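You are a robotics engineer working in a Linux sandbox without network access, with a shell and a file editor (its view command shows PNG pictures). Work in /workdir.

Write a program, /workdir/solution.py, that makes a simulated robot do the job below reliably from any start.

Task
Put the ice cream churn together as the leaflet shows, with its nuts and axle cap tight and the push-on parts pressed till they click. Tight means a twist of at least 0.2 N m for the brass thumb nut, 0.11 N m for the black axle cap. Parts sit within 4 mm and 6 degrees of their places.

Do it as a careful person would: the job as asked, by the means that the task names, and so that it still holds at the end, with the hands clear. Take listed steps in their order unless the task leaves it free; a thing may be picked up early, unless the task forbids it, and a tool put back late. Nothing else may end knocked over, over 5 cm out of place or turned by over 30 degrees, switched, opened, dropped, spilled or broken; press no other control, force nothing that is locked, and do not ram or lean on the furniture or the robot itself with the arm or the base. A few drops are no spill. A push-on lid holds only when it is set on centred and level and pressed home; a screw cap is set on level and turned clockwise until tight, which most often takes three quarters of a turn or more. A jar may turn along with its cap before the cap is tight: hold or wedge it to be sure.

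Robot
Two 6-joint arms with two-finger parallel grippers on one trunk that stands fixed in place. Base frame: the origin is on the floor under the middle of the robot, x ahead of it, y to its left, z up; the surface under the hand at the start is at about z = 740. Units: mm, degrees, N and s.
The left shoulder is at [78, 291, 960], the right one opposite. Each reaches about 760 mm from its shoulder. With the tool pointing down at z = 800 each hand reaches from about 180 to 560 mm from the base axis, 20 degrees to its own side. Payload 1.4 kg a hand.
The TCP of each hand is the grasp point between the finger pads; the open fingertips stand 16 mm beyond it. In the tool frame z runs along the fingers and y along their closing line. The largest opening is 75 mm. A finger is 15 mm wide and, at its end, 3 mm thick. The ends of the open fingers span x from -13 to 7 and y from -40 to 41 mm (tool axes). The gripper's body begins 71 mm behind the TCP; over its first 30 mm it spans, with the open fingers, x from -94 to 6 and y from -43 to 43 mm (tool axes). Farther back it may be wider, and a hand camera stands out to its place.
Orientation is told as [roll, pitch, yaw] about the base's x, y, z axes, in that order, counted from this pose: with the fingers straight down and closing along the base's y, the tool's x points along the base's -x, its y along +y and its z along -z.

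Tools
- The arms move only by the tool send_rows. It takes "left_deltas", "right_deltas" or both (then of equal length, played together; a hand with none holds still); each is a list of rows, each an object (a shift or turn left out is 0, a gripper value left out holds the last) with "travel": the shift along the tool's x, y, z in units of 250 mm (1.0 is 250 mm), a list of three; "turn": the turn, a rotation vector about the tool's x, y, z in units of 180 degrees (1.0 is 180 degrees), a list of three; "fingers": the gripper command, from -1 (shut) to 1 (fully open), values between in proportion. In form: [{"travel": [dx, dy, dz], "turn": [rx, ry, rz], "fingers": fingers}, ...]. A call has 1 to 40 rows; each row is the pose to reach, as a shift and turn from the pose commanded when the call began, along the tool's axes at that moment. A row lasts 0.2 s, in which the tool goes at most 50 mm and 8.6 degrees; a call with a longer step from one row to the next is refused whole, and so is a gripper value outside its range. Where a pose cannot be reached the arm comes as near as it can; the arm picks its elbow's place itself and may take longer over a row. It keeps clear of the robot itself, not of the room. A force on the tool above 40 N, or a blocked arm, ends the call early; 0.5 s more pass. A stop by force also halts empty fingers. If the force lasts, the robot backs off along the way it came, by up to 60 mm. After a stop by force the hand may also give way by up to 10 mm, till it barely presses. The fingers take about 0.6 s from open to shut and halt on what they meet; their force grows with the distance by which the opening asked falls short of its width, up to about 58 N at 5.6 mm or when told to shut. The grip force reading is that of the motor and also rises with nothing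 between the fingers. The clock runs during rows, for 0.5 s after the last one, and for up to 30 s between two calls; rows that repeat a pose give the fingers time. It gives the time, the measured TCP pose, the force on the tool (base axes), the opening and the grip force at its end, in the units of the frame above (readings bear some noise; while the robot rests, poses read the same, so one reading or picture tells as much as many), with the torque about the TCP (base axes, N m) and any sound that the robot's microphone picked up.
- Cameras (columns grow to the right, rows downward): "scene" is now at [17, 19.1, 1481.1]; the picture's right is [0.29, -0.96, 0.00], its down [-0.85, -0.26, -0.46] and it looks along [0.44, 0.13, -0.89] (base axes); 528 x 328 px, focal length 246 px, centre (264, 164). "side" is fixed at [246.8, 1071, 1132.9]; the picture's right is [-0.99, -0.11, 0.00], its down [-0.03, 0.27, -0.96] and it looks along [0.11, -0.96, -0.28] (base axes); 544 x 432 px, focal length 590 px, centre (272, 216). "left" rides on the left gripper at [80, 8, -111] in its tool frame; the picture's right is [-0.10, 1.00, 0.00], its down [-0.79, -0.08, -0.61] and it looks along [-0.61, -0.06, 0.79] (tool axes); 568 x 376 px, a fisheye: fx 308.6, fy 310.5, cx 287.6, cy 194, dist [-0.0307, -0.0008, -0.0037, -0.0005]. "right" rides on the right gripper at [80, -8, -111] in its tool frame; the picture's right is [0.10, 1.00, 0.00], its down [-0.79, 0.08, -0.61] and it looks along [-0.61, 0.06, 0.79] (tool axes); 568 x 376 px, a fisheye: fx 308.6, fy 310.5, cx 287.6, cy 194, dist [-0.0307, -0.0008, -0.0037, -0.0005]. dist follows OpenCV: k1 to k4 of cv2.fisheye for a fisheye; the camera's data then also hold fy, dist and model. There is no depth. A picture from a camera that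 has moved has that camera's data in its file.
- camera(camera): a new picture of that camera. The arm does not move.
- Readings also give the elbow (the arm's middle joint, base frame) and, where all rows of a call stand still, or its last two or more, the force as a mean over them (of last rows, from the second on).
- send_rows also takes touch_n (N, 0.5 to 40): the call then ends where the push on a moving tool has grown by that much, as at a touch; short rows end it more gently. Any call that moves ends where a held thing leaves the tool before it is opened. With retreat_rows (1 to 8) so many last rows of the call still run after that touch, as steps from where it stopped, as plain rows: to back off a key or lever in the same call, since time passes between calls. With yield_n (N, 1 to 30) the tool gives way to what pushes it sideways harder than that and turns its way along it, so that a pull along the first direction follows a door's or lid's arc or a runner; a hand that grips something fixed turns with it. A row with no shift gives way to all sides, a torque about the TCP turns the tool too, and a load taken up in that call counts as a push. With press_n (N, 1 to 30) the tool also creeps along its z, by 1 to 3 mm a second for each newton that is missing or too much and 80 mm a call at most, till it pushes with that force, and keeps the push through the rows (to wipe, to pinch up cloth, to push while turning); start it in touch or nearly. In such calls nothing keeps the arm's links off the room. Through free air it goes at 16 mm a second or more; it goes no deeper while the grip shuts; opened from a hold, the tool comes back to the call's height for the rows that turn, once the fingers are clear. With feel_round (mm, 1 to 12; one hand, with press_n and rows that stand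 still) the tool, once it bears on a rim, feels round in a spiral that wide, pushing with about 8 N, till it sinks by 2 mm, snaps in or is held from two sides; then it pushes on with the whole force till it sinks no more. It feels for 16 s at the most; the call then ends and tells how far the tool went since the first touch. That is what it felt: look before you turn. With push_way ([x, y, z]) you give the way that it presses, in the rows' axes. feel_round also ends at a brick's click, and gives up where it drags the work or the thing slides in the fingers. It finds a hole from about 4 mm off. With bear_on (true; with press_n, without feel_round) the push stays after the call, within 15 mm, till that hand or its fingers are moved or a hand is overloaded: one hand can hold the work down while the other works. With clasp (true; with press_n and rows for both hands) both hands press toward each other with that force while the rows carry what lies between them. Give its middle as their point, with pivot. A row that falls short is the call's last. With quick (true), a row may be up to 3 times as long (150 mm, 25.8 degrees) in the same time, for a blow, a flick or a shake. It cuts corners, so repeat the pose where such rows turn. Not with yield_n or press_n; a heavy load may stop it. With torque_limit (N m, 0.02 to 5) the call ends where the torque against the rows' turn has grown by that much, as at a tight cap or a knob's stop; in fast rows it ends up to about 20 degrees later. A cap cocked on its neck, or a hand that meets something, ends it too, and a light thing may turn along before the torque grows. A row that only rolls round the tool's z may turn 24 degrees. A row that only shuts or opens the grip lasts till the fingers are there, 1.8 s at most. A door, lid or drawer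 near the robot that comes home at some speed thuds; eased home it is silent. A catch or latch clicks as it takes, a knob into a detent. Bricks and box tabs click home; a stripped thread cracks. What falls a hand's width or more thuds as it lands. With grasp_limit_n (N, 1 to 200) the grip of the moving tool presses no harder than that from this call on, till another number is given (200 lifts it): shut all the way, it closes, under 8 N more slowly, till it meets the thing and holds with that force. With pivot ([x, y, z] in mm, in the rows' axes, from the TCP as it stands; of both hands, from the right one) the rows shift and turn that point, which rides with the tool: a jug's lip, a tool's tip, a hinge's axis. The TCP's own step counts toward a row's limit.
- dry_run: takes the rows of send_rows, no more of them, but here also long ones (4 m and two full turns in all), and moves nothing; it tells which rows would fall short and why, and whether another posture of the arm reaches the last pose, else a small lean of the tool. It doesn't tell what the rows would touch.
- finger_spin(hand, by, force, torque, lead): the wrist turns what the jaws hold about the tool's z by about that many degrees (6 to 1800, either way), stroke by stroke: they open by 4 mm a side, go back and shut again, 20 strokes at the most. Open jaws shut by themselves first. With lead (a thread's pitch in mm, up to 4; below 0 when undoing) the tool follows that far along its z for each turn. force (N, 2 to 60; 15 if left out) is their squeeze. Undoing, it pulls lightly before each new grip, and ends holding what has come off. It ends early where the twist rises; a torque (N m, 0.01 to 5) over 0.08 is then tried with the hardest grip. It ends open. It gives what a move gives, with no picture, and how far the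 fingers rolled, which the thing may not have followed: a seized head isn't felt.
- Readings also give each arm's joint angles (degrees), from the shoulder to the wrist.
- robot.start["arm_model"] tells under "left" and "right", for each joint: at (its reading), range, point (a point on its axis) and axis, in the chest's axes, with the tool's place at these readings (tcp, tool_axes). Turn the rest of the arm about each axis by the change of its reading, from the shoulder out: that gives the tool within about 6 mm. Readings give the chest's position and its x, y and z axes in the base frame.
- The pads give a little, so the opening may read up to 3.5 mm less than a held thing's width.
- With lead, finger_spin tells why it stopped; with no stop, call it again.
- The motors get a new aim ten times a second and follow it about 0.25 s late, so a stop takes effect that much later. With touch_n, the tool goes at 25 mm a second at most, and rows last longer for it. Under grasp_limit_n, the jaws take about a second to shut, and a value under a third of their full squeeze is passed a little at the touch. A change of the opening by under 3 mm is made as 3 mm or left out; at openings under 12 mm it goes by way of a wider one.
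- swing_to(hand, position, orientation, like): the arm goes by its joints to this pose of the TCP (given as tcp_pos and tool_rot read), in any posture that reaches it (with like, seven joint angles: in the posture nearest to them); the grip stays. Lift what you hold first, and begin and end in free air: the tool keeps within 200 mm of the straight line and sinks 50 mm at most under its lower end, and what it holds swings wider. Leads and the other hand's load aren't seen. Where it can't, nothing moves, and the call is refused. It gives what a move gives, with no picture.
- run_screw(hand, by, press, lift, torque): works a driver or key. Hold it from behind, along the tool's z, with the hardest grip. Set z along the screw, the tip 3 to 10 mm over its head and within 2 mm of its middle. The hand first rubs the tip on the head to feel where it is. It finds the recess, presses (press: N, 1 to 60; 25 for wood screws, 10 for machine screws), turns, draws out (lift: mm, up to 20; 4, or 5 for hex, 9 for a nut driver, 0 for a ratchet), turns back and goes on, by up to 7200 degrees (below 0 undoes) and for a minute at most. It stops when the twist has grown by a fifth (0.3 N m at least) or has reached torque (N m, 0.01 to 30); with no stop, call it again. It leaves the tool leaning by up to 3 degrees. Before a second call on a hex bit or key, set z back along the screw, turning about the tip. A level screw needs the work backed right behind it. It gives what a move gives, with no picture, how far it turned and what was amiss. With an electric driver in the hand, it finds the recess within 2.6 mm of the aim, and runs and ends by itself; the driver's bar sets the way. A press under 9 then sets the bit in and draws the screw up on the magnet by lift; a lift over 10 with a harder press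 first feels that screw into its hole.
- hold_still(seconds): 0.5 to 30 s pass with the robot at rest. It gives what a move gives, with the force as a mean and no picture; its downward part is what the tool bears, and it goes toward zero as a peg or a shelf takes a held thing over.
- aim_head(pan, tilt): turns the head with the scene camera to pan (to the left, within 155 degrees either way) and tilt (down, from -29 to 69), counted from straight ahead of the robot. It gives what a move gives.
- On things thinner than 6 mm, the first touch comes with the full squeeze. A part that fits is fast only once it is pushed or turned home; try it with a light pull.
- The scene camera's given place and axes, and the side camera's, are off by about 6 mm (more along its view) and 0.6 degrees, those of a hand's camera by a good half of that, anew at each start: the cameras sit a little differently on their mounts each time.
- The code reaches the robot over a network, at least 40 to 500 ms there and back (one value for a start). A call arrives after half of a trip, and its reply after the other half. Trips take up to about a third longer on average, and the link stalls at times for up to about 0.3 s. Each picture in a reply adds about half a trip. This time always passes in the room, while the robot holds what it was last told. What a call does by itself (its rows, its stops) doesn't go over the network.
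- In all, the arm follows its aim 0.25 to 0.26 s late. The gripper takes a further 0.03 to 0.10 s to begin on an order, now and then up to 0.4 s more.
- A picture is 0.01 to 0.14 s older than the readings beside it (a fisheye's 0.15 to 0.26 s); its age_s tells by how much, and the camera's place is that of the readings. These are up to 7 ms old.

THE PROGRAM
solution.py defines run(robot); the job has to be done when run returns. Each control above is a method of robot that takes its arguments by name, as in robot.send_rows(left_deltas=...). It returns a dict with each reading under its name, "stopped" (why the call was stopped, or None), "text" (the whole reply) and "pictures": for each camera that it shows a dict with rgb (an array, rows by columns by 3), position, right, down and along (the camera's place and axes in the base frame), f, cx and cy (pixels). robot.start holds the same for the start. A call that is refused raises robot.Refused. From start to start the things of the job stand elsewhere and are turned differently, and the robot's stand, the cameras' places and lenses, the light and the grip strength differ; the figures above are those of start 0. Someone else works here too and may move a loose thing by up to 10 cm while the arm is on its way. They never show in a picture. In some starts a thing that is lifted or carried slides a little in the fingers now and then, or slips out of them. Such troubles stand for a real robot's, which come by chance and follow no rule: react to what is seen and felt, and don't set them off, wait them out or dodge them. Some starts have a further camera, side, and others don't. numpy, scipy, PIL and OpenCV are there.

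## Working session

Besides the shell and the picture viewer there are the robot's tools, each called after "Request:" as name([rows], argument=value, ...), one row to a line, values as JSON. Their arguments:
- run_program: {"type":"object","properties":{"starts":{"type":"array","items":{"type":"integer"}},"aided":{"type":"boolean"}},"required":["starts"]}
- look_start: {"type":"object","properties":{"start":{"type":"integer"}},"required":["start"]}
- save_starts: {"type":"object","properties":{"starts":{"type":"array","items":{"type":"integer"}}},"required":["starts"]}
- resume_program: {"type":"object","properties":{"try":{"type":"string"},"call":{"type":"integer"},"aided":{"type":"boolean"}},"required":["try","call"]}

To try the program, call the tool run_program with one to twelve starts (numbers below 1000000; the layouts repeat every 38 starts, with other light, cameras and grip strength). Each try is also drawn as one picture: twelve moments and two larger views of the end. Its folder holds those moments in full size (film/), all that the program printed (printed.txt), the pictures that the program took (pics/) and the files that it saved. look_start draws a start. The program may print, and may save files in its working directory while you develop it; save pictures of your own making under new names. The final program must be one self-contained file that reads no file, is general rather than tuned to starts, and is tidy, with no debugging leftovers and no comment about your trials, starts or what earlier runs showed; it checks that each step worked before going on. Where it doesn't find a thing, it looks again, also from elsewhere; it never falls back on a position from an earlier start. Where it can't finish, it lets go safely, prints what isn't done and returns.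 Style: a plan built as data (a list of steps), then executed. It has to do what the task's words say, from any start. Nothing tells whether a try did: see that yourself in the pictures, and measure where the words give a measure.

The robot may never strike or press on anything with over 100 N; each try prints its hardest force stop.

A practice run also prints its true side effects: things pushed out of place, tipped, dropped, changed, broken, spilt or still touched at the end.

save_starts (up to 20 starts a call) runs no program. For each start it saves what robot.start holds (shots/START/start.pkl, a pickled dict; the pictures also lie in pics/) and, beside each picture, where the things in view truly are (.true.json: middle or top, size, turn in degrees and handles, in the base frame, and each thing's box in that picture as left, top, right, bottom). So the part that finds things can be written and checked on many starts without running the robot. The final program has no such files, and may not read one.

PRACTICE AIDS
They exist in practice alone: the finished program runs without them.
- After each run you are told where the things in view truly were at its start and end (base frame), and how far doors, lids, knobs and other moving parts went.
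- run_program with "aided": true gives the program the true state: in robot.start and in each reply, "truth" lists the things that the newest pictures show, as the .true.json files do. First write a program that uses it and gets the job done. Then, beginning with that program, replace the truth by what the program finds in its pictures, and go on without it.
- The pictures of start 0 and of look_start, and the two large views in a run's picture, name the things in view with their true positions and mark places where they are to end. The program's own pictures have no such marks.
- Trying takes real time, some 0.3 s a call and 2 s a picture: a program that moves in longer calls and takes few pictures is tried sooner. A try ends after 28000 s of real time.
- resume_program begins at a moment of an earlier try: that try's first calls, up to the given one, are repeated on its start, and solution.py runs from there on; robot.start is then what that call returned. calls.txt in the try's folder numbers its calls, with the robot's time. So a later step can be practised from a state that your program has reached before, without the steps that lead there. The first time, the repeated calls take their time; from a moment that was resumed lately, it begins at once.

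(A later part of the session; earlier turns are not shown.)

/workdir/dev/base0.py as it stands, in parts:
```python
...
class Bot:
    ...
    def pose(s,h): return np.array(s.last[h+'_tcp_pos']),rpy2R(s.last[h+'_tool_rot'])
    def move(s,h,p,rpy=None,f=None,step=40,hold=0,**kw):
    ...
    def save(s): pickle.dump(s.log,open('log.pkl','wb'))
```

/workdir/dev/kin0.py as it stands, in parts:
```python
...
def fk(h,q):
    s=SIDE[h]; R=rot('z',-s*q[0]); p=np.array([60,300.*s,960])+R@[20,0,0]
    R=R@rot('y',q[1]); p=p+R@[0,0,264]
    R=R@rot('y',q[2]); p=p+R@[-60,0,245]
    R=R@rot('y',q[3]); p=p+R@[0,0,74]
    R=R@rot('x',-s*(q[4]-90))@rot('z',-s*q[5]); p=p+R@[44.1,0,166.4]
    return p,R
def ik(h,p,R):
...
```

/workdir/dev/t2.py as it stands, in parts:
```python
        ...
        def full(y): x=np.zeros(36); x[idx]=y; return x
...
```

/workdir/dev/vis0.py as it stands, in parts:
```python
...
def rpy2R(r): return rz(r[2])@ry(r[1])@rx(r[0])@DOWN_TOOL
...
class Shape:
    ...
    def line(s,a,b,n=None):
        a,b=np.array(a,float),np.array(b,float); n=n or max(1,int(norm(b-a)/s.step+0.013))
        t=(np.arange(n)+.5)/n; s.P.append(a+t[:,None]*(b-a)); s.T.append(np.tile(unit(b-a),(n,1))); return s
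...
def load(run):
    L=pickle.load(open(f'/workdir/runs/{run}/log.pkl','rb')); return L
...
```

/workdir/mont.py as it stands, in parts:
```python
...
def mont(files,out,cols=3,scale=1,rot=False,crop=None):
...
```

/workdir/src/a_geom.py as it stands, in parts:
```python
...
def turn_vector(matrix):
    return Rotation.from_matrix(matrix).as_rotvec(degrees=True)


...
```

View /workdir/v/b.png

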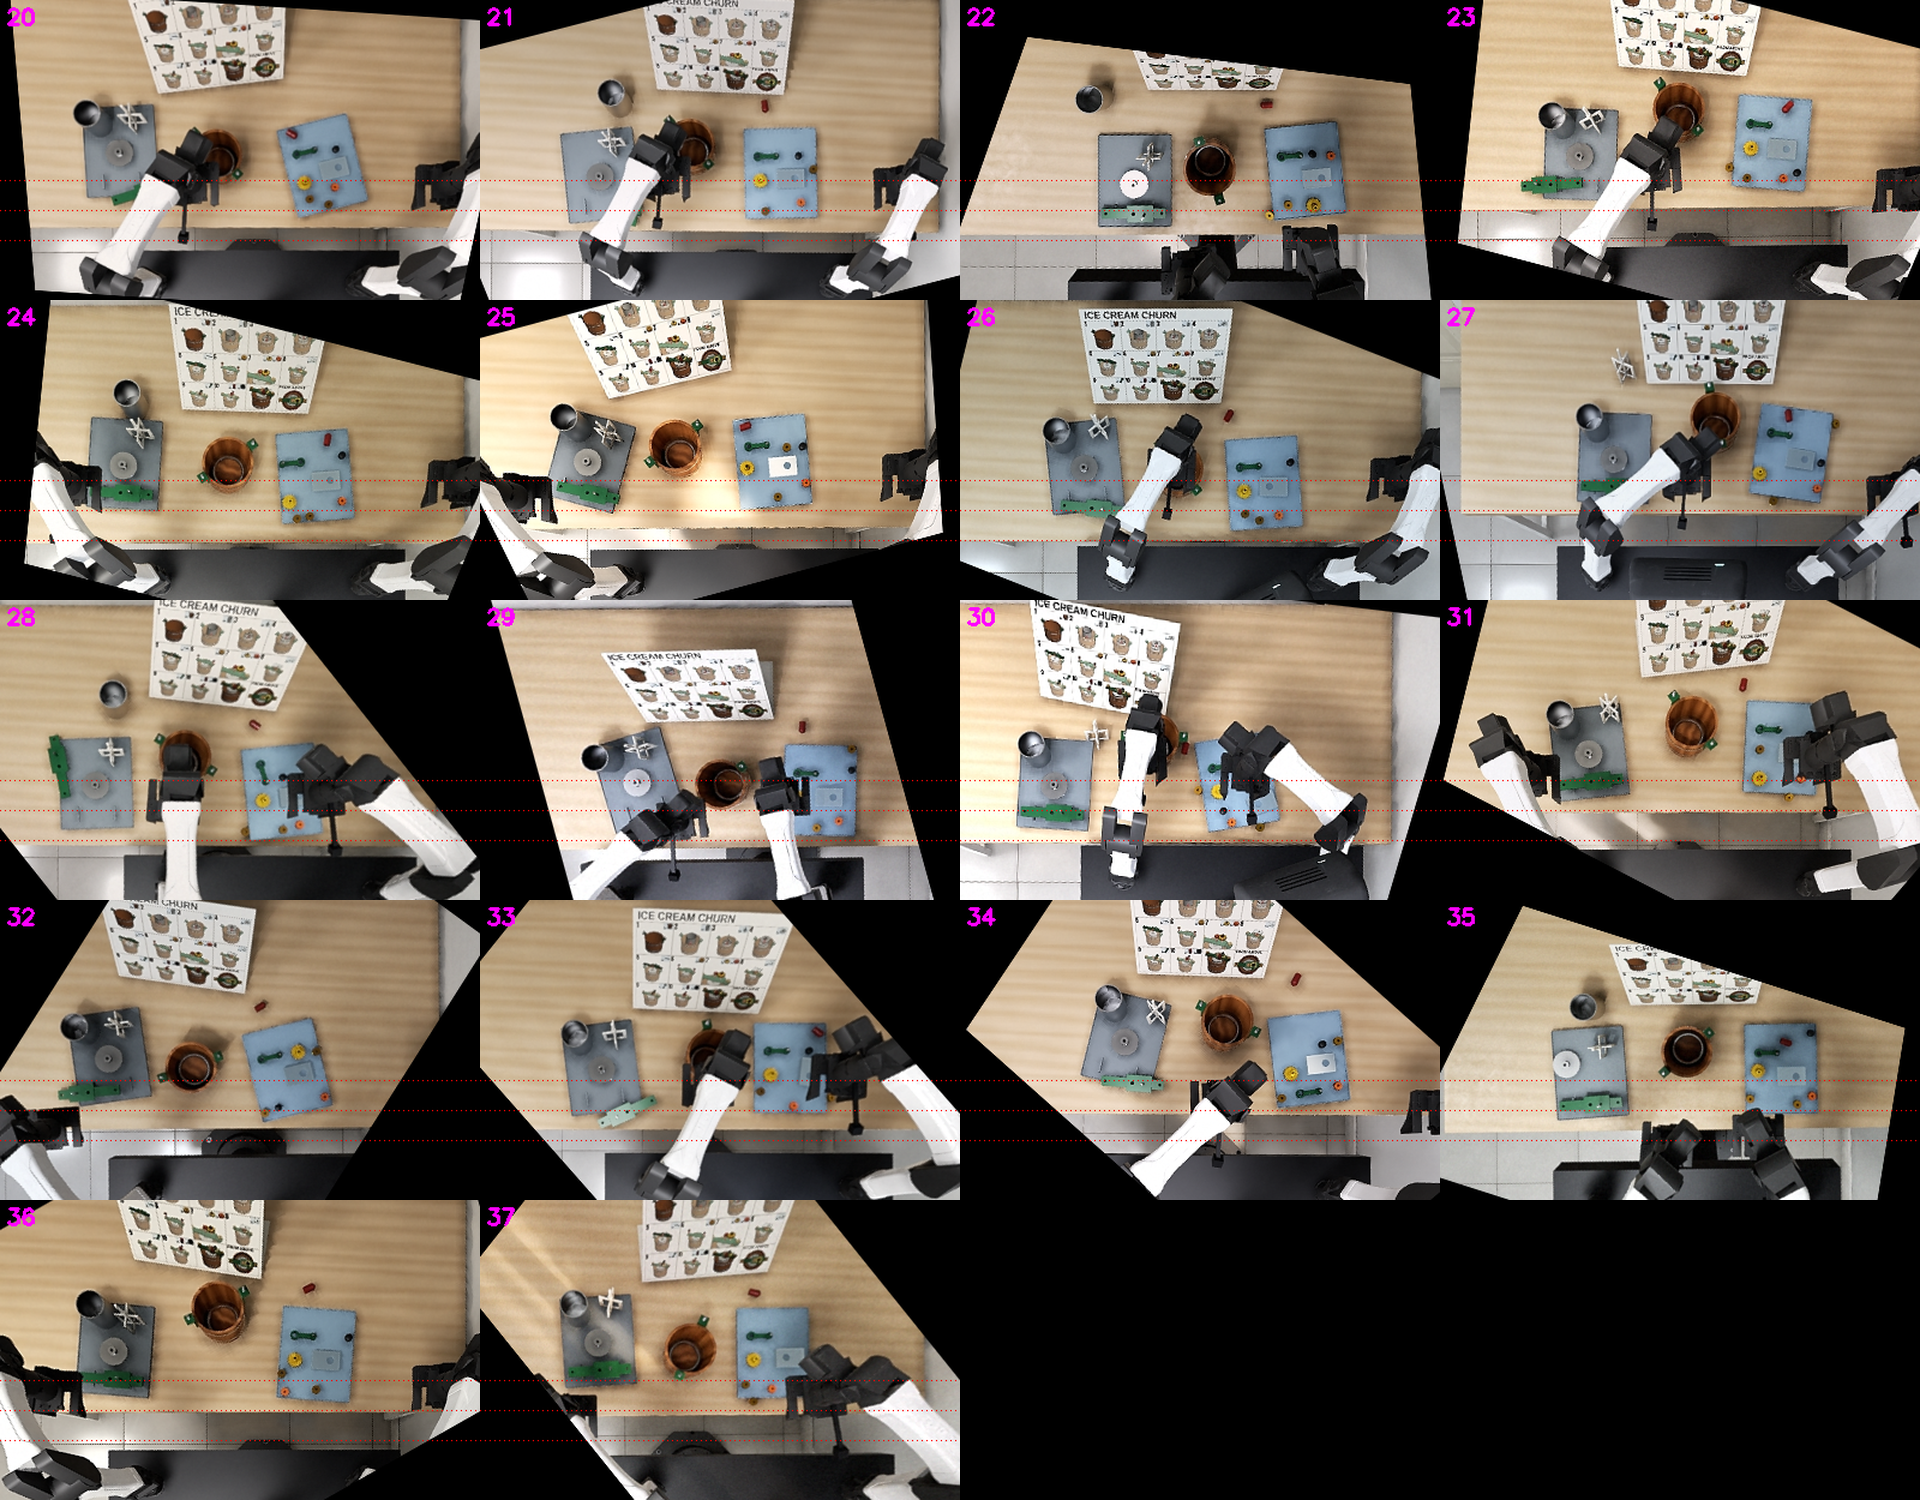

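```bash
cd /workdir && cat dev/base0.py dev/kin0.py > solution.py && cat >> solution.py <<'E'
import os
def run(robot):
    print(os.getcwd(), os.path.exists('/workdir/dev/kin0.py'), os.cpu_count(), [a for a in dir(robot) if a[0]!='_'])
    b=Bot(robot); h='right'
    b.move('left',[300,450,1000],[0,0,0]); b.move(h,[300,-400,1000],[0,0,0]); b.move(h,[380,-540,900],[0,0,-20],f=-1,hold=2)
    Q=lambda: ik(h,*b.pose(h))
    c0=ik(h,*b.cmd[h])
    def go(c,hold=1,**kw):
        p,R=fk(h,c); return b.move(h,p,R,hold=hold,**kw)
    for d in [.5,1,1.1,1.2,1.3,1.35,1.4,1.45,1.45,1.45,1.2,1,.8,.6,.4,.3,.2,.1,0,-.1,-.2,-1,-1,0,.2,.4]:
        r=go(c0+d); print(d,Q()-c0,r[h+'_contact_force'],r[h+'_moment'])
    for k in range(3):
        p0,Ra=b.cmd[h]; rows=[]
        for i,a in enumerate(np.linspace(1.2,0,20)):
            p,R=fk(h,c0+k*.1+a*(-1)**i*np.array([.4,1,1,.7,.6,.7])); rows+=[dict(travel=list(Ra.T@(p-p0)/250),turn=list(Rot.from_matrix(Ra.T@R).as_rotvec()/np.pi))]
        b.last=robot.send_rows(right_deltas=rows); b.cmd[h]=(p,R); print('dither',k*.1,Q()-c0,b.last[h+'_contact_force'],b.last[h+'_moment'])
    for z in [800,780,770,760,750,740,730,720,710,700,690,700,720,740,760,790]:
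        r=b.move(h,[380,-540,z],[0,0,-20],hold=2); print(z,r[h+'_tcp_pos'],r[h+'_tool_rot'],ik(h,*b.cmd[h])-Q(),r[h+'_contact_force'],r[h+'_moment'],r['stopped'])
    def show(t,r):
        b.last=r; print(t,r['time'],r[h+'_tcp_pos'],r[h+'_tool_rot'],r[h+'_contact_force'],r[h+'_moment'],r['stopped'],[l for l in r['text'].split('\n') if not l.startswith(('left_','right_','chest','time'))],set(r)-set(robot.start))
    show('touch',robot.send_rows(right_deltas=[dict(travel=[0,0,k*5/250]) for k in range(1,18)],touch_n=3))
    show('still',robot.send_rows(right_deltas=[dict(travel=[0,0,0])]*3))
    show('up40',robot.send_rows(right_deltas=[dict(travel=[0,0,-40/250])]*3))
    show('down30',robot.send_rows(right_deltas=[dict(travel=[0,0,30/250])]*3))
    show('press',robot.send_rows(right_deltas=[dict(travel=[0,0,0])]*20,press_n=20))
    show('still',robot.send_rows(right_deltas=[dict(travel=[0,0,0])]*3))
    show('up40',robot.send_rows(right_deltas=[dict(travel=[0,0,-40/250])]*3))
    show('up40',robot.send_rows(right_deltas=[dict(travel=[0,0,-40/250])]*3))
    show('up40',robot.send_rows(right_deltas=[dict(travel=[0,0,-40/250])]*3))
    show('swing',robot.swing_to(hand=h,position=[380,-540,850],orientation=[0,0,-20]))
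    print(robot.dry_run(right_deltas=[dict(travel=[0,0,0.1])]))
    print(robot.dry_run(right_deltas=[dict(travel=[-2,0,0])]))
    b.save()
E
```

```text
(no output)
```

Request:
run_program(starts=[24], aided=true)

```text
start 24: the program ran to its end; ended at 95 s after 60 calls; force stops 0; side effects: none; picture: runs/009_start24/film.png
truly, at the start (base frame, mm): wooden churn pail middle [426.0, 99.0, 815.0], turned 124.0 degrees; cream can middle [643.0, 410.0, 790.0], turned -104.0 degrees; white dasher middle [540.0, 381.0, 817.0], turned -93.0 degrees; can lid middle [445.0, 446.0, 759.0], turned -93.0 degrees; green gear bridge middle [353.0, 452.0, 780.0], turned -93.0 degrees; large yellow gear middle [324.0, -102.0, 762.0], turned 62.0 degrees; brass thumb nut middle [269.0, -127.0, 755.0], turned 4.0 degrees; brass thumb nut middle [277.0, -168.0, 755.0], turned 12.0 degrees; small orange gear middle [328.0, -276.0, 753.0], turned -123.0 degrees; clear gear cover middle [393.0, -220.0, 757.0], turned -86.0 degrees; green crank middle [453.0, -111.0, 760.0], turned -174.0 degrees; black axle cap middle [479.0, -276.0, 756.0], turned -34.0 degrees; red crank grip middle [530.0, -227.0, 760.0], turned 170.0 degrees; grey can board middle [453.0, 446.0, 747.0], turned -93.0 degrees; blue gear board middle [412.0, -188.0, 745.0], turned -86.0 degrees
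truly, at the end (base frame, mm): wooden churn pail middle [426.0, 99.0, 815.0], turned 124.0 degrees; cream can middle [643.0, 410.0, 790.0], turned -104.0 degrees; white dasher middle [540.0, 381.0, 817.0], turned -93.0 degrees; can lid middle [445.0, 446.0, 759.0], turned -93.0 degrees; green gear bridge middle [353.0, 452.0, 780.0], turned -93.0 degrees; large yellow gear middle [324.0, -102.0, 762.0], turned 62.0 degrees; brass thumb nut middle [269.0, -127.0, 755.0], turned 4.0 degrees; brass thumb nut middle [277.0, -168.0, 755.0], turned 12.0 degrees; small orange gear middle [328.0, -276.0, 753.0], turned -123.0 degrees; clear gear cover middle [393.0, -220.0, 757.0], turned -86.0 degrees; green crank middle [453.0, -111.0, 760.0], turned -174.0 degrees; black axle cap middle [479.0, -276.0, 756.0], turned -34.0 degrees; red crank grip middle [530.0, -227.0, 760.0], turned 170.0 degrees; grey can board middle [453.0, 446.0, 747.0], turned -93.0 degrees; blue gear board middle [412.0, -188.0, 745.0], turned -86.0 degrees
its end (1 is at the shoulder); short by 421.0 mm and 0.0 degrees; no clear posture reaches the last pose from here)', 'right hand would fall short': 'row 1 (row 1: joint 4 at its end (1 is at the shoulder); short by 421.0 mm and 0.0 degrees; no clear posture reaches the last pose from here)', 'truth': [{'name': 'wooden churn pail', 'centre': [426.0, 99.0, 815.0], 'size': [204.0, 156.0, 150.0], 'yaw': 124.0, 'tilt': 0, 'foot_top_z': [740.0, 890.0]}, {'name': 'cream can', 'centre': [643.0, 410.0, 790.0], 'size': [84.0, 84.0, 100.0], 'yaw': -104.0, 'tilt': 0, 'foot_top_z': [740.0, 840.0]}, {'name': 'white dasher', 'centre': [540.0, 381.0, 817.0], 'size': [74.0, 74.0, 139.0], 'yaw': -93.0, 'tilt': 0, 'foot_top_z': [748.0, 887.0]}, {'name': 'can lid',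 'centre': [445.0, 446.0, 759.0], 'size': [90.0, 90.0, 22.0], 'yaw': -93.0, 'tilt': 0, 'foot_top_z': [748.0, 770.0]}, {'name': 'green gear bridge', 'centre': [353.0, 452.0, 780.0], 'size': [206.0, 54.0, 50.0], 'yaw': -93.0, 'tilt': 0, 'foot_top_z': [755.0, 804.0]}, {'name': 'large yellow gear', 'centre': [324.0, -102.0, 762.0], 'size': [44.0, 44.0, 28.0], 'yaw': 62.0, 'tilt': 0, 'foot_top_z': [748.0, 776.0]}, {'name': 'brass thumb nut', 'centre': [269.0, -127.0, 755.0], 'size': [27.0, 27.0, 15.0], 'yaw': 4.0, 'tilt': 0, 'foot_top_z': [748.0, 763.0]}, {'name': 'brass thumb nut', 'centre': [277.0, -168.0, 755.0], 'size': [27.0, 27.0, 15.0], 'yaw': 12.0, 'tilt': 0, 'foot_top_z': [748.0, 763.0]}, {'name': 'small orange gear', 'centre': [328.0, -276.0, 753.0], 'size': [24.0, 24.0, 10.0], 'yaw': -123.0, 'tilt': 0, 'foot_top_z': [748.0, 758.0]}, {'name': 'clear gear cover', 'centre': [393.0, -220.0, 757.0], 'size': [90.0, 60.0, 19.0], 'yaw': -86.0, 'tilt': 0, 'foot_top_z': [748.0, 767.0]}, {'name': 'green crank', 'centre': [453.0, -111.0, 760.0], 'size': [28.0, 85.0, 25.0], 'yaw': -174.0, 'tilt': 0, 'foot_top_z': [748.0, 773.0]}, {'name': 'black axle cap', 'centre': [479.0, -276.0, 756.0], 'size': [24.0, 24.0, 16.0], 'yaw': -34.0, 'tilt': 0, 'foot_top_z': [748.0, 764.0]}, {'name': 'red crank grip', 'centre': [530.0, -227.0, 760.0], 'size': [24.0, 24.0, 38.0], 'yaw': 170.0, 'tilt': 88, 'foot_top_z': [747.0, 772.0]}, {'name': 'grey can board', 'centre': [453.0, 446.0, 747.0], 'size': [240.0, 300.0, 15.0], 'yaw': -93.0, 'tilt': 0, 'foot_top_z': [740.0, 755.0]}, {'name': 'blue gear board', 'centre': [412.0, -188.0, 745.0], 'size': [240.0, 300.0, 11.0], 'yaw': -86.0, 'tilt': 0, 'foot_top_z': [740.0, 751.0]}], 'pictures': {}}
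```

```bash
cd /workdir && cut -c1-420 runs/009_start24/printed.txt; head -5 runs/009_start24/calls.txt | cut -c1-300
```

```text
/workdir/runs/009_start24 True 2 ['Refused', 'start']
0.5 [ 0.2  -0.06  0.44  0.25  0.38  0.1 ] [-2.2, 1.1, 0.6] [0.0, -0.01, 0.04]
1 [0.43 0.36 0.62 0.8  0.68 0.24] [-0.5, -0.4, 0.0] [-0.04, -0.02, 0.0]
1.1 [0.68 0.5  0.86 0.88 0.9  0.39] [0.5, -0.7, 0.6] [0.01, 0.0, -0.01]
1.2 [0.72 0.62 1.27 1.15 1.01 0.45] [-2.6, 1.7, -1.4] [0.0, -0.06, 0.05]
1.3 [0.79 0.6  1.32 1.02 0.98 0.51] [0.6, -0.8, 1.6] [0.03, 0.0, 0.04]
1.35 [0.96 0.59 1.36 1.09 1.   0.58] [0.0, 0.5, 1.4] [0.0, -0.01, 0.02]
1.4 [0.96 0.59 1.36 1.09 1.   0.58] [-0.7, -0.6, 0.9] [0.04, 0.01, 0.01]
1.45 [0.94 0.83 1.42 1.48 1.15 1.07] [-1.0, 0.6, -0.2] [-0.01, -0.05, -0.01]
1.45 [0.94 0.83 1.42 1.48 1.15 1.07] [-2.7, 1.5, 0.5] [0.01, -0.03, 0.05]
1.45 [0.94 0.83 1.42 1.48 1.15 1.07] [-1.9, 0.2, -1.2] [-0.02, -0.07, 0.0]
1.2 [0.86 0.92 1.33 1.5  1.06 0.99] [-4.0, 2.8, -0.2] [-0.02, -0.03, 0.03]
1 [0.84 0.82 1.32 1.33 0.98 1.06] [-2.2, 0.7, -1.2] [0.03, 0.04, -0.02]
0.8 [0.72 0.87 1.   1.18 0.98 1.04] [-1.0, 0.9, -0.5] [0.01, 0.01, -0.02]
0.6 [0.67 0.8  0.6  1.07 0.85 0.68] [-1.6, 0.2, -0.5] [-0.03, 0.07, 0.04]
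0.4 [ 0.63  0.81 -0.05  1.07  0.89  0.64] [-0.5, 2.0, -0.4] [-0.03, 0.0, -0.01]
0.3 [ 0.63  0.86 -0.11  0.76  0.91  0.64] [0.4, -0.8, -0.8] [0.0, 0.03, -0.02]
0.2 [ 0.36  0.87 -0.19  0.74  0.48  0.46] [0.1, 0.6, -0.8] [-0.02, 0.04, -0.02]
0.1 [ 0.29  0.88 -0.18  0.62  0.45  0.39] [0.3, 0.1, -0.5] [-0.01, -0.02, 0.0]
0 [ 0.03  0.91 -0.25  0.21  0.23  0.23] [1.7, -1.1, -0.1] [-0.02, -0.01, -0.03]
-0.1 [ 0.02  0.82 -0.13  0.28  0.26  0.12] [-0.5, 0.8, -0.7] [-0.03, 0.01, 0.0]
-0.2 [ 0.02  0.83 -0.14  0.21  0.14  0.22] [0.5, 0.6, -1.4] [-0.04, 0.02, -0.01]
-1 [-0.77  0.42 -1.5  -0.21 -0.58 -0.76] [3.1, -2.1, -0.1] [-0.04, 0.08, -0.04]
-1 [-0.83  0.31 -1.67 -0.41 -0.72 -1.02] [2.2, -0.9, -0.9] [0.02, 0.05, 0.01]
0 [-0.51  0.28 -0.42 -0.16 -0.4  -0.31] [0.7, -0.7, 0.2] [0.0, -0.01, 0.03]
0.2 [-0.05  0.3  -0.47  0.16 -0.32 -0.25] [0.7, -1.8, 1.1] [-0.01, 0.03, 0.02]
0.4 [ 0.28  0.36 -0.33  0.4   0.32  0.08] [0.2, 0.2, 1.2] [0.01, 0.01, -0.02]
dither 0.0 [-0.02  0.17 -0.15  0.18  0.05 -0.12] [1.3, -0.4, 0.1] [0.03, 0.0, 0.01]
dither 0.1 [0.08 0.07 0.18 0.11 0.2  0.08] [0.3, 0.1, 0.3] [0.0, -0.03, 0.0]
dither 0.2 [0.22 0.15 0.1  0.3  0.25 0.12] [-0.3, -0.4, -0.6] [-0.04, 0.02, 0.01]
800 [384.0, -543.0, 808.0] [-0.4, -0.7, -20.0] [-0.06  0.41  1.36 -0.99 -0.2  -0.06] [1.2, -0.3, 0.7] [0.01, -0.01, -0.02] None
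780 [385.2, -544.4, 785.7] [-0.4, -0.7, -20.0] [ 0.   -0.09  1.75 -0.88 -0.2   0.  ] [0.1, -0.1, 1.1] [-0.01, 0.03, -0.01] None
770 [384.4, -543.8, 776.1] [-0.3, -0.6, -19.9] [ 0.01  0.09  1.5  -0.94 -0.13  0.11] [0.6, 0.6, 1.0] [0.0, 0.03, 0.0] None
760 [384.1, -543.6, 765.8] [-0.4, -0.6, -19.9] [-0.02  0.2   1.24 -0.76 -0.23  0.08] [0.5, -1.2, 1.9] [0.02, 0.0, 0.01] None
750 [383.3, -542.9, 757.0] [-0.4, -0.6, -19.9] [-0.03  0.6   0.81 -0.72 -0.23  0.06] [0.4, -0.2, 1.8] [0.06, 0.05, -0.03] None
740 [383.3, -543.3, 756.2] [-0.4, -0.6, -19.9] [ 0.01  1.69  1.1  -2.11 -0.23  0.11] [-2.3, 1.3, 4.3] [0.03, -0.02, -0.01] None
730 [383.2, -543.4, 755.5] [-0.4, -0.6, -19.9] [ 0.03  2.9   1.21 -3.43 -0.23  0.12] [-2.6, 1.5, 8.6] [0.04, 0.02, 0.01] None
720 [382.8, -544.0, 755.1] [-0.4, -0.5, -20.0] [ 0.12  4.09  1.42 -4.92 -0.25  0.12] [-2.7, 1.8, 13.5] [0.03, 0.03, 0.04] None
710 [382.9, -544.0, 754.2] [-0.3, -0.2, -20.0] [ 0.12  5.05  1.89 -6.67 -0.24  0.12] [-3.9, 2.5, 17.2] [0.01, -0.11, 0.0] None
700 [383.1, -544.4, 753.6] [-0.2, 0.1, -20.0] [ 0.15  6.03  2.41 -8.48 -0.22  0.15] [-3.5, 3.7, 21.8] [-0.01, -0.13, 0.06] None
690 [382.8, -544.8, 752.8] [-0.2, 0.3, -20.0] [ 0.19  7.21  2.48 -9.92 -0.27  0.19] [-4.6, 4.0, 26.3] [-0.01, -0.19, 0.01] None
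700 [383.1, -544.6, 753.6] [-0.2, 0.3, -20.0] [ 0.15  5.82  2.78 -8.83 -0.27  0.15] [-0.5, 1.2, 22.5] [-0.03, -0.13, 0.03] None
720 [383.1, -544.4, 754.8] [-0.2, -0.1, -20.0] [ 0.17  3.55  2.31 -5.72 -0.17  0.17] [2.1, 0.1, 15.7] [0.0, -0.1, 0.0] None
740 [383.1, -543.7, 756.1] [-0.3, -0.5, -20.0] [ 0.1   1.55  1.33 -2.32 -0.16  0.1 ] [2.6, -1.3, 8.6] [0.0, 0.03, 0.01] None
760 [381.9, -542.3, 757.5] [-0.2, -0.2, -20.0] [ 0.05 -0.65  0.64  0.26 -0.14  0.05] [3.7, -1.7, -0.5] [-0.03, -0.04, 0.02] None
790 [376.1, -536.5, 781.8] [0.2, 1.3, -19.9] [-0.15 -1.01 -0.47  0.17 -0.15 -0.05] [-0.1, -0.8, -0.9] [0.0, -0.01, 0.01] None
touch 78.0 [381.4, -541.7, 757.2] [-0.3, -0.4, -19.9] [-1.2, 0.5, 0.8] [-0.04, -0.02, -0.01] stopped in row 10 (right hand): the force on the tool changed by as much as was asked; the commanded pose now lies on the row's line, as far along as the tool got ["right joints allow a turn about the tool's z of: [140.0, -100.0]", "stopped in row 10 (right hand): the force on the tool changed by as much as was asked; the com
still 79.4 [381.7, -542.2, 757.3] [-0.4, -0.6, -19.9] [0.0, -0.3, -0.3] [-0.01, 0.01, 0.02] None ["right joints allow a turn about the tool's z of: [140.0, -100.0]"] {'right_mean force', "right joints allow a turn about the tool's z of", 'left_mean force'}
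up40 80.8 [375.3, -537.9, 788.0] [0.1, 1.2, -20.0] [-0.4, -0.1, -0.6] [-0.03, -0.06, 0.01] None ["right joints allow a turn about the tool's z of: [140.0, -100.0]"] {'right_mean force', "right joints allow a turn about the tool's z of", 'left_mean force'}
down30 82.4 [385.1, -545.2, 773.0] [-0.6, -1.3, -19.9] [-0.1, -0.4, 1.4] [0.0, 0.05, -0.04] None ["right joints allow a turn about the tool's z of: [140.0, -100.0]"] {'right_mean force', "right joints allow a turn about the tool's z of", 'left_mean force'}
press 87.2 [384.0, -544.8, 754.1] [-0.4, -0.5, -19.9] [-3.3, 2.9, 20.3] [0.07, 0.02, 0.01] None ["right joints allow a turn about the tool's z of: [140.0, -100.0]"] {'right_mean force', "right joints allow a turn about the tool's z of", 'left_mean force'}
still 88.7 [384.0, -544.8, 754.1] [-0.4, -0.5, -19.9] [-3.1, 2.8, 20.4] [0.02, -0.01, -0.02] None ["right joints allow a turn about the tool's z of: [140.0, -100.0]"] {'right_mean force', "right joints allow a turn about the tool's z of", 'left_mean force'}
up40 90.1 [384.3, -544.3, 756.7] [-0.4, -0.9, -19.9] [2.4, -2.3, 4.9] [0.02, 0.01, 0.02] None ["right joints allow a turn about the tool's z of: [140.0, -100.0]"] {'right_mean force', "right joints allow a turn about the tool's z of", 'left_mean force'}
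up40 91.5 [375.9, -538.5, 776.4] [0.2, 1.6, -19.9] [-0.1, 0.5, -1.5] [-0.03, 0.0, 0.01] None ["right joints allow a turn about the tool's z of: [140.0, -100.0]"] {'right_mean force', "right joints allow a turn about the tool's z of", 'left_mean force'}
up40 93.0 [379.3, -540.9, 820.3] [0.0, 0.8, -19.9] [-0.7, 0.1, -1.6] [-0.06, -0.01, 0.02] None ["right joints allow a turn about the tool's z of: [140.0, -100.0]"] {'right_mean force', "right joints allow a turn about the tool's z of", 'left_mean force'}
swing 94.1 [377.3, -538.1, 842.2] [0.0, 0.9, -19.8] [0.1, 0.1, -0.4] [-0.01, -0.04, 0.01] None [] set()
{'stopped': None, 'text': 'every row is in reach', 'every row is in reach': '', 'truth': [{'name': 'wooden churn pail', 'centre': [426.0, 99.0, 815.0], 'size': [204.0, 156.0, 150.0], 'yaw': 124.0, 'tilt': 0, 'foot_top_z': [740.0, 890.0]}, {'name': 'cream can', 'centre': [643.0, 410.0, 790.0], 'size': [84.0, 84.0, 100.0], 'yaw': -104.0, 'tilt': 0, 'foot_top_z': [740.0, 840.0]}, {'name': 'white dasher', 'centre': [540.
{'stopped': None, 'text': 'right hand would fall short: row 1 (row 1: joint 4 at its end (1 is at the shoulder); short by 421.0 mm and 0.0 degrees; no clear posture reaches the last pose from here)', 'right hand would fall short': 'row 1 (row 1: joint 4 at its end (1 is at the shoulder); short by 421.0 mm and 0.0 degrees; no clear posture reaches the last pose from here)', 'truth': [{'name': 'wooden churn pail', 'cen
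1 1.2 s send_rows
2 2.4 s send_rows
3 4.6 s send_rows
4 5.9 s send_rows
5 7.2 s send_rows
```

```bash
cd /workdir/dev && cat > t5.py <<'E'
from vis0 import *
def jac(h,q):
    T,A=fk(h,q,True); return np.array([np.r_[np.cross(a,T[:3,3]-p)/1000,a] for p,a in A]).T
h='right'
for e in load('009_start24')[2:]:
    T=pose(e[h+'_tcp_pos'],rpy2R(e[h+'_tool_rot'])); q=ik(h,T); c=ik(h,pose(e['p'],e['R']))
    print(c-q,e['p']-T[:3,3],turn_vector(e['R']@T[:3,:3].T),-jac(h,q).T@np.r_[e[h+'_contact_force'],e[h+'_moment']],np.delete(e[h+'_joint angles'],2))
E
python3 t5.py
```

```text
[-0.01  0.27 -0.24  0.   -0.1   0.39] [ 0.9  0.  -0.9] [ 0.09 -0.03 -0.4 ] [ 0.08 -0.43 -1.42 -1.24 -0.02 -0.03] [-35.2  40.1  68.5  71.4  90.1 -15.6]
[0.3  0.56 0.06 0.25 0.12 0.4 ] [-0.46  2.78 -3.68] [ 0.39  0.79 -0.1 ] [ 0.13  0.09 -0.51 -0.6  -0.06  0.03] [-35.   40.3  68.6  71.7  90.4 -15.1]
[0.57 0.64 0.38 0.2  0.32 0.76] [-0.73  4.82 -5.19] [ 0.4   1.19 -0.18] [ 0.24  0.03 -0.01 -0.   -0.12  0.02] [-34.8  40.7  68.7  72.4  90.7 -15. ]
[0.42 0.6  0.24 0.22 0.2  0.71] [-0.69  3.86 -4.46] [ 0.4   0.99 -0.28] [ 0.11  0.27  0.33  0.16 -0.05  0.01] [-34.5  40.8  69.1  72.3  90.9 -14.8]
[ 0.48  0.58 -0.07  0.05  0.19  0.76] [ 1.34  3.   -3.41] [ 0.11  0.58 -0.27] [ 0.02 -0.68 -1.05 -0.61  0.04  0.02] [-34.5  41.   69.4  72.6  91.  -14.8]
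[ 0.51  0.7  -0.02  0.28  0.32  0.79] [ 0.17  3.64 -4.06] [ 0.22  0.98 -0.26] [ 0.07  0.64  0.55  0.12 -0.05  0.07] [-34.4  41.   69.4  72.6  91.  -14.7]
[ 0.39  0.76 -0.01  0.26  0.35  0.77] [-0.41  2.91 -4.48] [ 0.23  1.04 -0.36] [-0.18  0.5   0.21 -0.14  0.05 -0.  ] [-34.3  41.   69.5  72.6  91.  -14.6]
[0.44 0.81 0.04 0.31 0.4  0.82] [-0.7   3.38 -4.91] [ 0.26  1.19 -0.35] [ 0.34  0.28  0.08 -0.14 -0.13  0.05] [-34.3  41.   69.5  72.6  91.  -14.6]
[ 0.51  0.62  0.03 -0.03  0.3   0.38] [ 1.01  2.75 -4.02] [0.07 0.69 0.15] [ 0.05 -0.11 -0.3  -0.22  0.01 -0.02] [-34.3  41.2  69.6  73.   91.1 -14.1]
[ 0.51  0.62  0.03 -0.03  0.3   0.38] [ 1.01  2.75 -4.02] [0.07 0.69 0.15] [ 0.1  -0.01 -0.71 -0.74 -0.03  0.03] [-34.3  41.2  69.6  73.   91.1 -14.1]
[ 0.51  0.62  0.03 -0.03  0.3   0.38] [ 1.01  2.75 -4.02] [0.07 0.69 0.15] [ 0.37 -0.49 -0.61 -0.26 -0.11  0.02] [-34.3  41.2  69.6  73.   91.1 -14.1]
[ 0.34  0.28 -0.13 -0.3   0.14  0.21] [ 2.44  0.8  -1.61] [-0.22 -0.04  0.14] [ 0.02 -0.37 -1.31 -1.11  0.01 -0.03] [-34.3  41.3  69.5  73.   91.  -14.2]
[ 0.16  0.18 -0.32 -0.33  0.02 -0.06] [ 2.77 -0.68 -0.39] [-0.28 -0.37  0.23] [ 0.31 -0.64 -0.87 -0.51 -0.09 -0.01] [-34.4  41.2  69.4  72.9  91.  -14.2]
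[ 0.08 -0.07 -0.2  -0.38 -0.18 -0.24] [ 2.69 -0.78  0.75] [-0.21 -0.64  0.31] [-0.03 -0.29 -0.47 -0.3   0.04 -0.04] [-34.5  41.2  69.2  72.7  90.9 -14.2]
[-0.07 -0.2   0.   -0.47 -0.25 -0.08] [ 1.89 -1.07  0.82] [-0.17 -0.69  0.  ] [ 0.27 -0.32 -0.52 -0.35 -0.18  0.05] [-34.5  41.2  68.7  72.6  90.9 -14.5]
[-0.23 -0.41  0.45 -0.67 -0.49 -0.24] [ 0.78 -0.98  0.42] [ 0.05 -0.8  -0.01] [-0.51 -0.23 -0.47 -0.33  0.21 -0.09] [-34.6  41.2  68.1  72.6  90.9 -14.5]
[-0.33 -0.56  0.41 -0.46 -0.61 -0.34] [ 0.11 -1.03  1.73] [ 0.16 -0.86 -0.01] [ 0.18 -0.28  0.02  0.2  -0.08  0.01] [-34.6  41.2  68.1  72.2  90.9 -14.5]
[-0.16 -0.67  0.39 -0.54 -0.28 -0.26] [ 0.75 -1.09  2.55] [-0.24 -0.84  0.1 ] [-0.19 -0.34 -0.25 -0.04  0.06 -0.05] [-34.9  41.2  68.1  72.1  90.4 -14.8]
[-0.19 -0.78  0.28 -0.52 -0.35 -0.29] [ 1.18 -1.44  3.67] [-0.3  -1.05  0.1 ] [-0.1  -0.15 -0.03  0.09  0.05 -0.01] [-34.9  41.2  68.1  72.1  90.4 -14.8]
[-0.03 -0.91  0.25 -0.21 -0.23 -0.23] [ 0.8 -0.2  4.9] [-0.31 -0.85  0.2 ] [-0.03  0.11  0.53  0.51  0.   -0.01] [-35.2  41.2  68.1  71.6  90.3 -15. ]
[-0.12 -0.92  0.03 -0.38 -0.36 -0.22] [ 2.02 -1.36  5.64] [-0.43 -1.24  0.1 ] [-0.13 -0.31 -0.36 -0.17  0.04 -0.03] [-35.2  41.1  68.1  71.7  90.3 -15.1]
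[-0.22 -1.03 -0.06 -0.41 -0.34 -0.42] [ 2.04 -2.52  6.68] [-0.59 -1.42  0.2 ] [-0.3  -0.52 -0.26  0.09  0.1  -0.04] [-35.2  41.1  68.1  71.7  90.1 -15.1]
[-0.23 -1.42  0.5  -0.79 -0.42 -0.24] [ 1.62 -1.95  7.16] [-0.67 -1.63  0.02] [-0.05  0.14  0.9   0.87 -0.06  0.  ] [-36.   40.8  66.6  71.3  89.4 -16. ]
[-0.17 -1.31  0.67 -0.59 -0.28  0.02] [ 0.32 -0.75  5.96] [-0.5  -1.16 -0.18] [-0.27 -0.27  0.34  0.54  0.09  0.01] [-36.   40.6  66.6  71.   89.3 -16.2]
[ 0.51 -0.28  0.42  0.16  0.4   0.31] [-0.3  3.5  0.5] [-0.14  0.48  0.2 ] [ 0.02  0.14  0.31  0.23 -0.02  0.05] [-35.7  40.6  67.7  71.4  89.6 -15.5]
[ 0.25 -0.1   0.67  0.04  0.52  0.45] [-2.25  2.31 -1.65] [-0.07  0.8  -0.2 ] [ 0.39  0.5   0.63  0.32 -0.21  0.08] [-35.3  40.7  67.7  71.6  89.7 -15.4]
[ 0.12  0.04  0.73 -0.    0.08  0.32] [-2.32  2.62 -2.88] [ 0.37  0.68 -0.2 ] [-0.09  0.44  0.25 -0.06  0.03 -0.03] [-34.9  40.7  67.9  71.8  90.3 -15.1]
[-0.06  0.41  1.36 -0.98 -0.2  -0.06] [-4.  3. -8.] [0.62 0.52 0.  ] [-0.17  0.45  0.53  0.25  0.08 -0.03] [-35.2  46.   79.8  53.4  90.2 -15.2]
[ 0.   -0.09  1.75 -0.88 -0.2   0.  ] [-5.2  4.4 -5.7] [0.62 0.52 0.  ] [ 0.02  0.43  0.24 -0.03 -0.04 -0.01] [-35.2  48.6  80.5  50.1  90.2 -15.2]
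[ 0.01  0.09  1.5  -0.94 -0.13  0.11] [-4.4  3.8 -6.1] [ 0.49  0.46 -0.1 ] [-0.34  0.39  0.21 -0.03  0.11 -0.03] [-35.2  49.5  81.3  48.6  90.2 -15.2]
[-0.02  0.2   1.24 -0.76 -0.23  0.08] [-4.1  3.6 -5.8] [ 0.58  0.43 -0.1 ] [ 0.26  0.93  0.73  0.18 -0.12  0.05] [-35.2  50.5  82.   46.8  90.2 -15.3]
[-0.03  0.6   0.81 -0.72 -0.23  0.06] [-3.3  2.9 -7. ] [ 0.58  0.43 -0.1 ] [-0.    0.71  0.41 -0.04  0.01 -0.03] [-35.2  51.4  82.7  45.3  90.2 -15.3]
[ 0.01  1.7   1.1  -2.11 -0.23  0.11] [ -3.3   3.3 -16.2] [ 0.58  0.43 -0.1 ] [ 0.15  1.12 -0.2  -0.8  -0.06 -0.03] [-35.2  51.5  82.7  45.2  90.2 -15.3]
[ 0.03  2.91  1.21 -3.43 -0.23  0.12] [ -3.2   3.4 -25.5] [ 0.58  0.43 -0.1 ] [ 0.14  2.66  0.39 -1.1  -0.13 -0.01] [-35.3  51.5  82.7  45.1  90.2 -15.3]
[ 0.12  4.09  1.42 -4.92 -0.25  0.12] [ -2.8   4.  -35.1] [0.55 0.33 0.  ] [ 0.04  4.48  1.16 -1.36 -0.18  0.01] [-35.3  51.7  82.6  45.2  90.2 -15.3]
[ 0.12  5.06  1.89 -6.67 -0.24  0.12] [ -2.9   4.  -44.2] [0.35 0.09 0.  ] [ 0.14  5.75  1.41 -1.74 -0.18 -0.04] [-35.4  52.1  82.   45.6  90.2 -15.3]
[ 0.15  6.03  2.41 -8.48 -0.22  0.15] [ -3.1   4.4 -53.6] [ 0.15 -0.16 -0.  ] [-0.4   7.47  2.1  -2.02 -0.04 -0.04] [-35.4  52.5  81.5  46.1  90.2 -15.4]
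[ 0.19  7.22  2.47 -9.92 -0.27  0.19] [ -2.8   4.8 -62.8] [ 0.09 -0.35 -0.  ] [-0.18  9.03  2.53 -2.44 -0.13 -0.08] [-35.4  52.8  81.1  46.4  90.2 -15.4]
[ 0.15  5.82  2.77 -8.83 -0.27  0.15] [ -3.1   4.6 -53.6] [ 0.09 -0.35 -0.  ] [-0.3   8.56  3.66 -1.12 -0.11 -0.01] [-35.4  52.7  81.1  46.5  90.2 -15.4]
[ 0.17  3.56  2.31 -5.71 -0.17  0.17] [ -3.1   4.4 -34.8] [0.22 0.03 0.  ] [-0.55  6.46  3.46 -0.18  0.08 -0.03] [-35.4  52.2  81.7  46.   90.2 -15.3]
[ 0.1   1.55  1.33 -2.32 -0.16  0.1 ] [ -3.1   3.7 -16.1] [0.45 0.37 0.  ] [-0.22  3.87  2.56  0.32 -0.05  0.03] [-35.3  51.6  82.5  45.4  90.2 -15.3]
[ 0.05 -0.65  0.64  0.26 -0.14  0.05] [-1.9  2.3  2.5] [0.26 0.12 0.  ] [-0.37  0.67  1.43  1.03  0.13  0.03] [-35.2  51.4  82.5  45.9  90.2 -15.3]
[-0.15 -1.01 -0.47  0.17 -0.15 -0.05] [ 3.9 -3.5  8.2] [-0.63 -1.15 -0.1 ] [ 0.27 -0.26 -0.02  0.14 -0.1   0.04] [-35.1  48.4  82.2  50.7  90.2 -15.2]
```

```bash
cd /workdir && cat dev/base0.py dev/kin0.py > solution.py && cat >> solution.py <<'E'
def run(robot):
    b=Bot(robot); h='right'
    b.move('left',[300,450,1000],[0,0,0]); b.move(h,[300,-400,1000],[0,0,0]); b.move(h,[380,-540,900],[0,0,-20],f=-1,hold=2)
    c0=ik(h,*b.cmd[h])
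    def go(c,hold=1,**kw):
        p,R=fk(h,c); return b.move(h,p,R,hold=hold,**kw)
    for v in ([1,0,1,0,0,1],[0,1,0,0,1,0],[0,0,0,-1,0,0],[0,1,.5,-1.5,0,0]):
        n=16 if v[1]==0 else 10
        for d in list(np.arange(0,n,.5))+list(np.arange(n,0,-.5)): go(c0+d*np.array(v))
    b.save()
E
cat > dev/t6.py <<'E'
from vis0 import *
import matplotlib; matplotlib.use('Agg'); import matplotlib.pyplot as plt
E
python3 -c "import matplotlib"
```

```text
Traceback (most recent call last):
  File "<string>", line 1, in <module>
    import matplotlib
ModuleNotFoundError: No module named 'matplotlib'
```

Request:
run_program(starts=[24,2])

```text
start 24: the program ran to its end; ended at 265 s after 211 calls; force stops 0; side effects: none; picture: runs/010_start24/film.png
truly, at the start (base frame, mm): wooden churn pail middle [426.0, 99.0, 815.0], turned 124.0 degrees; cream can middle [643.0, 410.0, 790.0], turned -104.0 degrees; white dasher middle [540.0, 381.0, 817.0], turned -93.0 degrees; can lid middle [445.0, 446.0, 759.0], turned -93.0 degrees; green gear bridge middle [353.0, 452.0, 780.0], turned -93.0 degrees; large yellow gear middle [324.0, -102.0, 762.0], turned 62.0 degrees; brass thumb nut middle [269.0, -127.0, 755.0], turned 4.0 degrees; brass thumb nut middle [277.0, -168.0, 755.0], turned 12.0 degrees; small orange gear middle [328.0, -276.0, 753.0], turned -123.0 degrees; clear gear cover middle [393.0, -220.0, 757.0], turned -86.0 degrees; green crank middle [453.0, -111.0, 760.0], turned -174.0 degrees; black axle cap middle [479.0, -276.0, 756.0], turned -34.0 degrees; red crank grip middle [530.0, -227.0, 760.0], turned 170.0 degrees; grey can board middle [453.0, 446.0, 747.0], turned -93.0 degrees; blue gear board middle [412.0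, -188.0, 745.0], turned -86.0 degrees
truly, at the end (base frame, mm): wooden churn pail middle [426.0, 99.0, 815.0], turned 124.0 degrees; cream can middle [643.0, 410.0, 790.0], turned -104.0 degrees; white dasher middle [540.0, 381.0, 817.0], turned -93.0 degrees; can lid middle [445.0, 446.0, 759.0], turned -93.0 degrees; green gear bridge middle [353.0, 452.0, 780.0], turned -93.0 degrees; large yellow gear middle [324.0, -102.0, 762.0], turned 62.0 degrees; brass thumb nut middle [269.0, -127.0, 755.0], turned 4.0 degrees; brass thumb nut middle [277.0, -168.0, 755.0], turned 12.0 degrees; small orange gear middle [328.0, -276.0, 753.0], turned -123.0 degrees; clear gear cover middle [393.0, -220.0, 757.0], turned -86.0 degrees; green crank middle [453.0, -111.0, 760.0], turned -174.0 degrees; black axle cap middle [479.0, -276.0, 756.0], turned -34.0 degrees; red crank grip middle [530.0, -227.0, 760.0], turned 170.0 degrees; grey can board middle [453.0, 446.0, 747.0], turned -93.0 degrees; blue gear board middle [412.0, -188.0, 745.0], turned -86.0 degrees

start 2: the program ran to its end; ended at 219 s after 211 calls; force stops 0; side effects: none; picture: runs/010_start2/film.png
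truly, at the start (base frame, mm): wooden churn pail middle [449.0, 106.0, 815.0], turned -16.0 degrees; cream can middle [545.0, 486.0, 798.0], turned -85.0 degrees; white dasher middle [610.0, 276.0, 809.0], turned -115.0 degrees; can lid middle [442.0, 477.0, 759.0], turned 3.0 degrees; green gear bridge middle [361.0, 411.0, 780.0], turned -85.0 degrees; large yellow gear middle [420.0, -107.0, 762.0], turned -90.0 degrees; brass thumb nut middle [313.0, -104.0, 755.0], turned 140.0 degrees; brass thumb nut middle [419.0, -44.0, 750.0], turned 21.0 degrees; small orange gear middle [328.0, -278.0, 753.0], turned -111.0 degrees; clear gear cover middle [423.0, -206.0, 757.0], turned -90.0 degrees; green crank middle [500.0, -128.0, 760.0], turned 0.0 degrees; black axle cap middle [349.0, -229.0, 756.0], turned -85.0 degrees; red crank grip middle [511.0, -231.0, 760.0], turned -108.0 degrees; blue gear board middle [445.0, -175.0, 745.0], turned -90.0 degrees; grey can board middle [461.0, 419.0, 747.0], turned -85.0 degrees
truly, at the end (base frame, mm): wooden churn pail middle [449.0, 106.0, 815.0], turned -16.0 degrees; cream can middle [545.0, 486.0, 798.0], turned -85.0 degrees; white dasher middle [610.0, 276.0, 809.0], turned -115.0 degrees; can lid middle [442.0, 477.0, 759.0], turned 3.0 degrees; green gear bridge middle [361.0, 411.0, 780.0], turned -85.0 degrees; large yellow gear middle [420.0, -107.0, 762.0], turned -90.0 degrees; brass thumb nut middle [313.0, -104.0, 755.0], turned 140.0 degrees; brass thumb nut middle [419.0, -44.0, 750.0], turned 21.0 degrees; small orange gear middle [328.0, -278.0, 753.0], turned -111.0 degrees; clear gear cover middle [423.0, -206.0, 757.0], turned -90.0 degrees; green crank middle [500.0, -128.0, 760.0],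 turned 0.0 degrees; black axle cap middle [349.0, -229.0, 756.0], turned -85.0 degrees; red crank grip middle [511.0, -231.0, 760.0], turned -108.0 degrees; grey can board middle [461.0, 419.0, 747.0], turned -85.0 degrees; blue gear board middle [445.0, -175.0, 745.0], turned -90.0 degrees
```

```bash
cd /workdir/dev && cat > plot.py <<'E'
import numpy as np, cv2
COL=[(200,0,0),(0,0,220),(0,150,0),(200,120,0),(150,0,150),(0,150,150),(0,0,0)]
def plot(series,title='',size=(460,300),line=True):
    w,h=size; im=np.full((h,w,3),255,np.uint8); X=np.concatenate([s[0] for s in series]); Y=np.concatenate([s[1] for s in series])
    x0,x1,y0,y1=X.min(),X.max()+1e-9,Y.min(),Y.max()+1e-9
    f=lambda x,y:(int(45+(x-x0)/(x1-x0)*(w-55)),int(h-22-(y-y0)/(y1-y0)*(h-42)))
    def ticks(a,b):
        s=10**np.floor(np.log10((b-a)/3)); s*=[k for k in(1,2,5,10) if (b-a)/(s*k)<9][0]; return np.arange(np.ceil(a/s),np.floor(b/s)+1)*s
    for t in ticks(x0,x1): cv2.line(im,f(t,y0),f(t,y1),(225,)*3); cv2.putText(im,f'{t:g}',(f(t,y0)[0]-10,h-6),0,.38,(0,0,0))
    for t in ticks(y0,y1): cv2.line(im,f(x0,t),f(x1,t),(225,)*3); cv2.putText(im,f'{t:g}',(2,f(x0,t)[1]+4),0,.38,(0,0,0))
    for (x,y),c in zip(series,COL*9):
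        P=np.array([f(a,b) for a,b in zip(x,y)])
        if line: cv2.polylines(im,[P],False,c,1,cv2.LINE_AA)
        for p in P: cv2.circle(im,tuple(int(v) for v in p),2,c,-1)
    cv2.putText(im,title,(60,14),0,.45,(0,0,0)); return im
E
cat > t6.py <<'E'
from vis0 import *
from plot import plot
sys.path.insert(0,'/workdir'); from mont import mont
h='right'; ims=[]
D=[]
for r in('010_start24','010_start2'):
    L=load(r)[3:]; D.append((np.array([np.delete(e[h+'_joint angles'],2) for e in L]),np.array([ik(h,pose(e['p'],e['R'])) for e in L])))
for a,b,js in((0,64,(0,2,5,1)),(64,104,(1,4,2)),(104,168,(3,2)),(168,208,(1,2,3))):
    for j in js: ims.append(plot([(c[a:b,js[0] if np.ptp(c[a:b,j])<1 else j],(c-q)[a:b,j]) for q,c in D],f'seg{a} J{j+1}'))
mont(ims,'/workdir/v/a.png',4,1)
E
python3 t6.py
```

```text
(no output)
```

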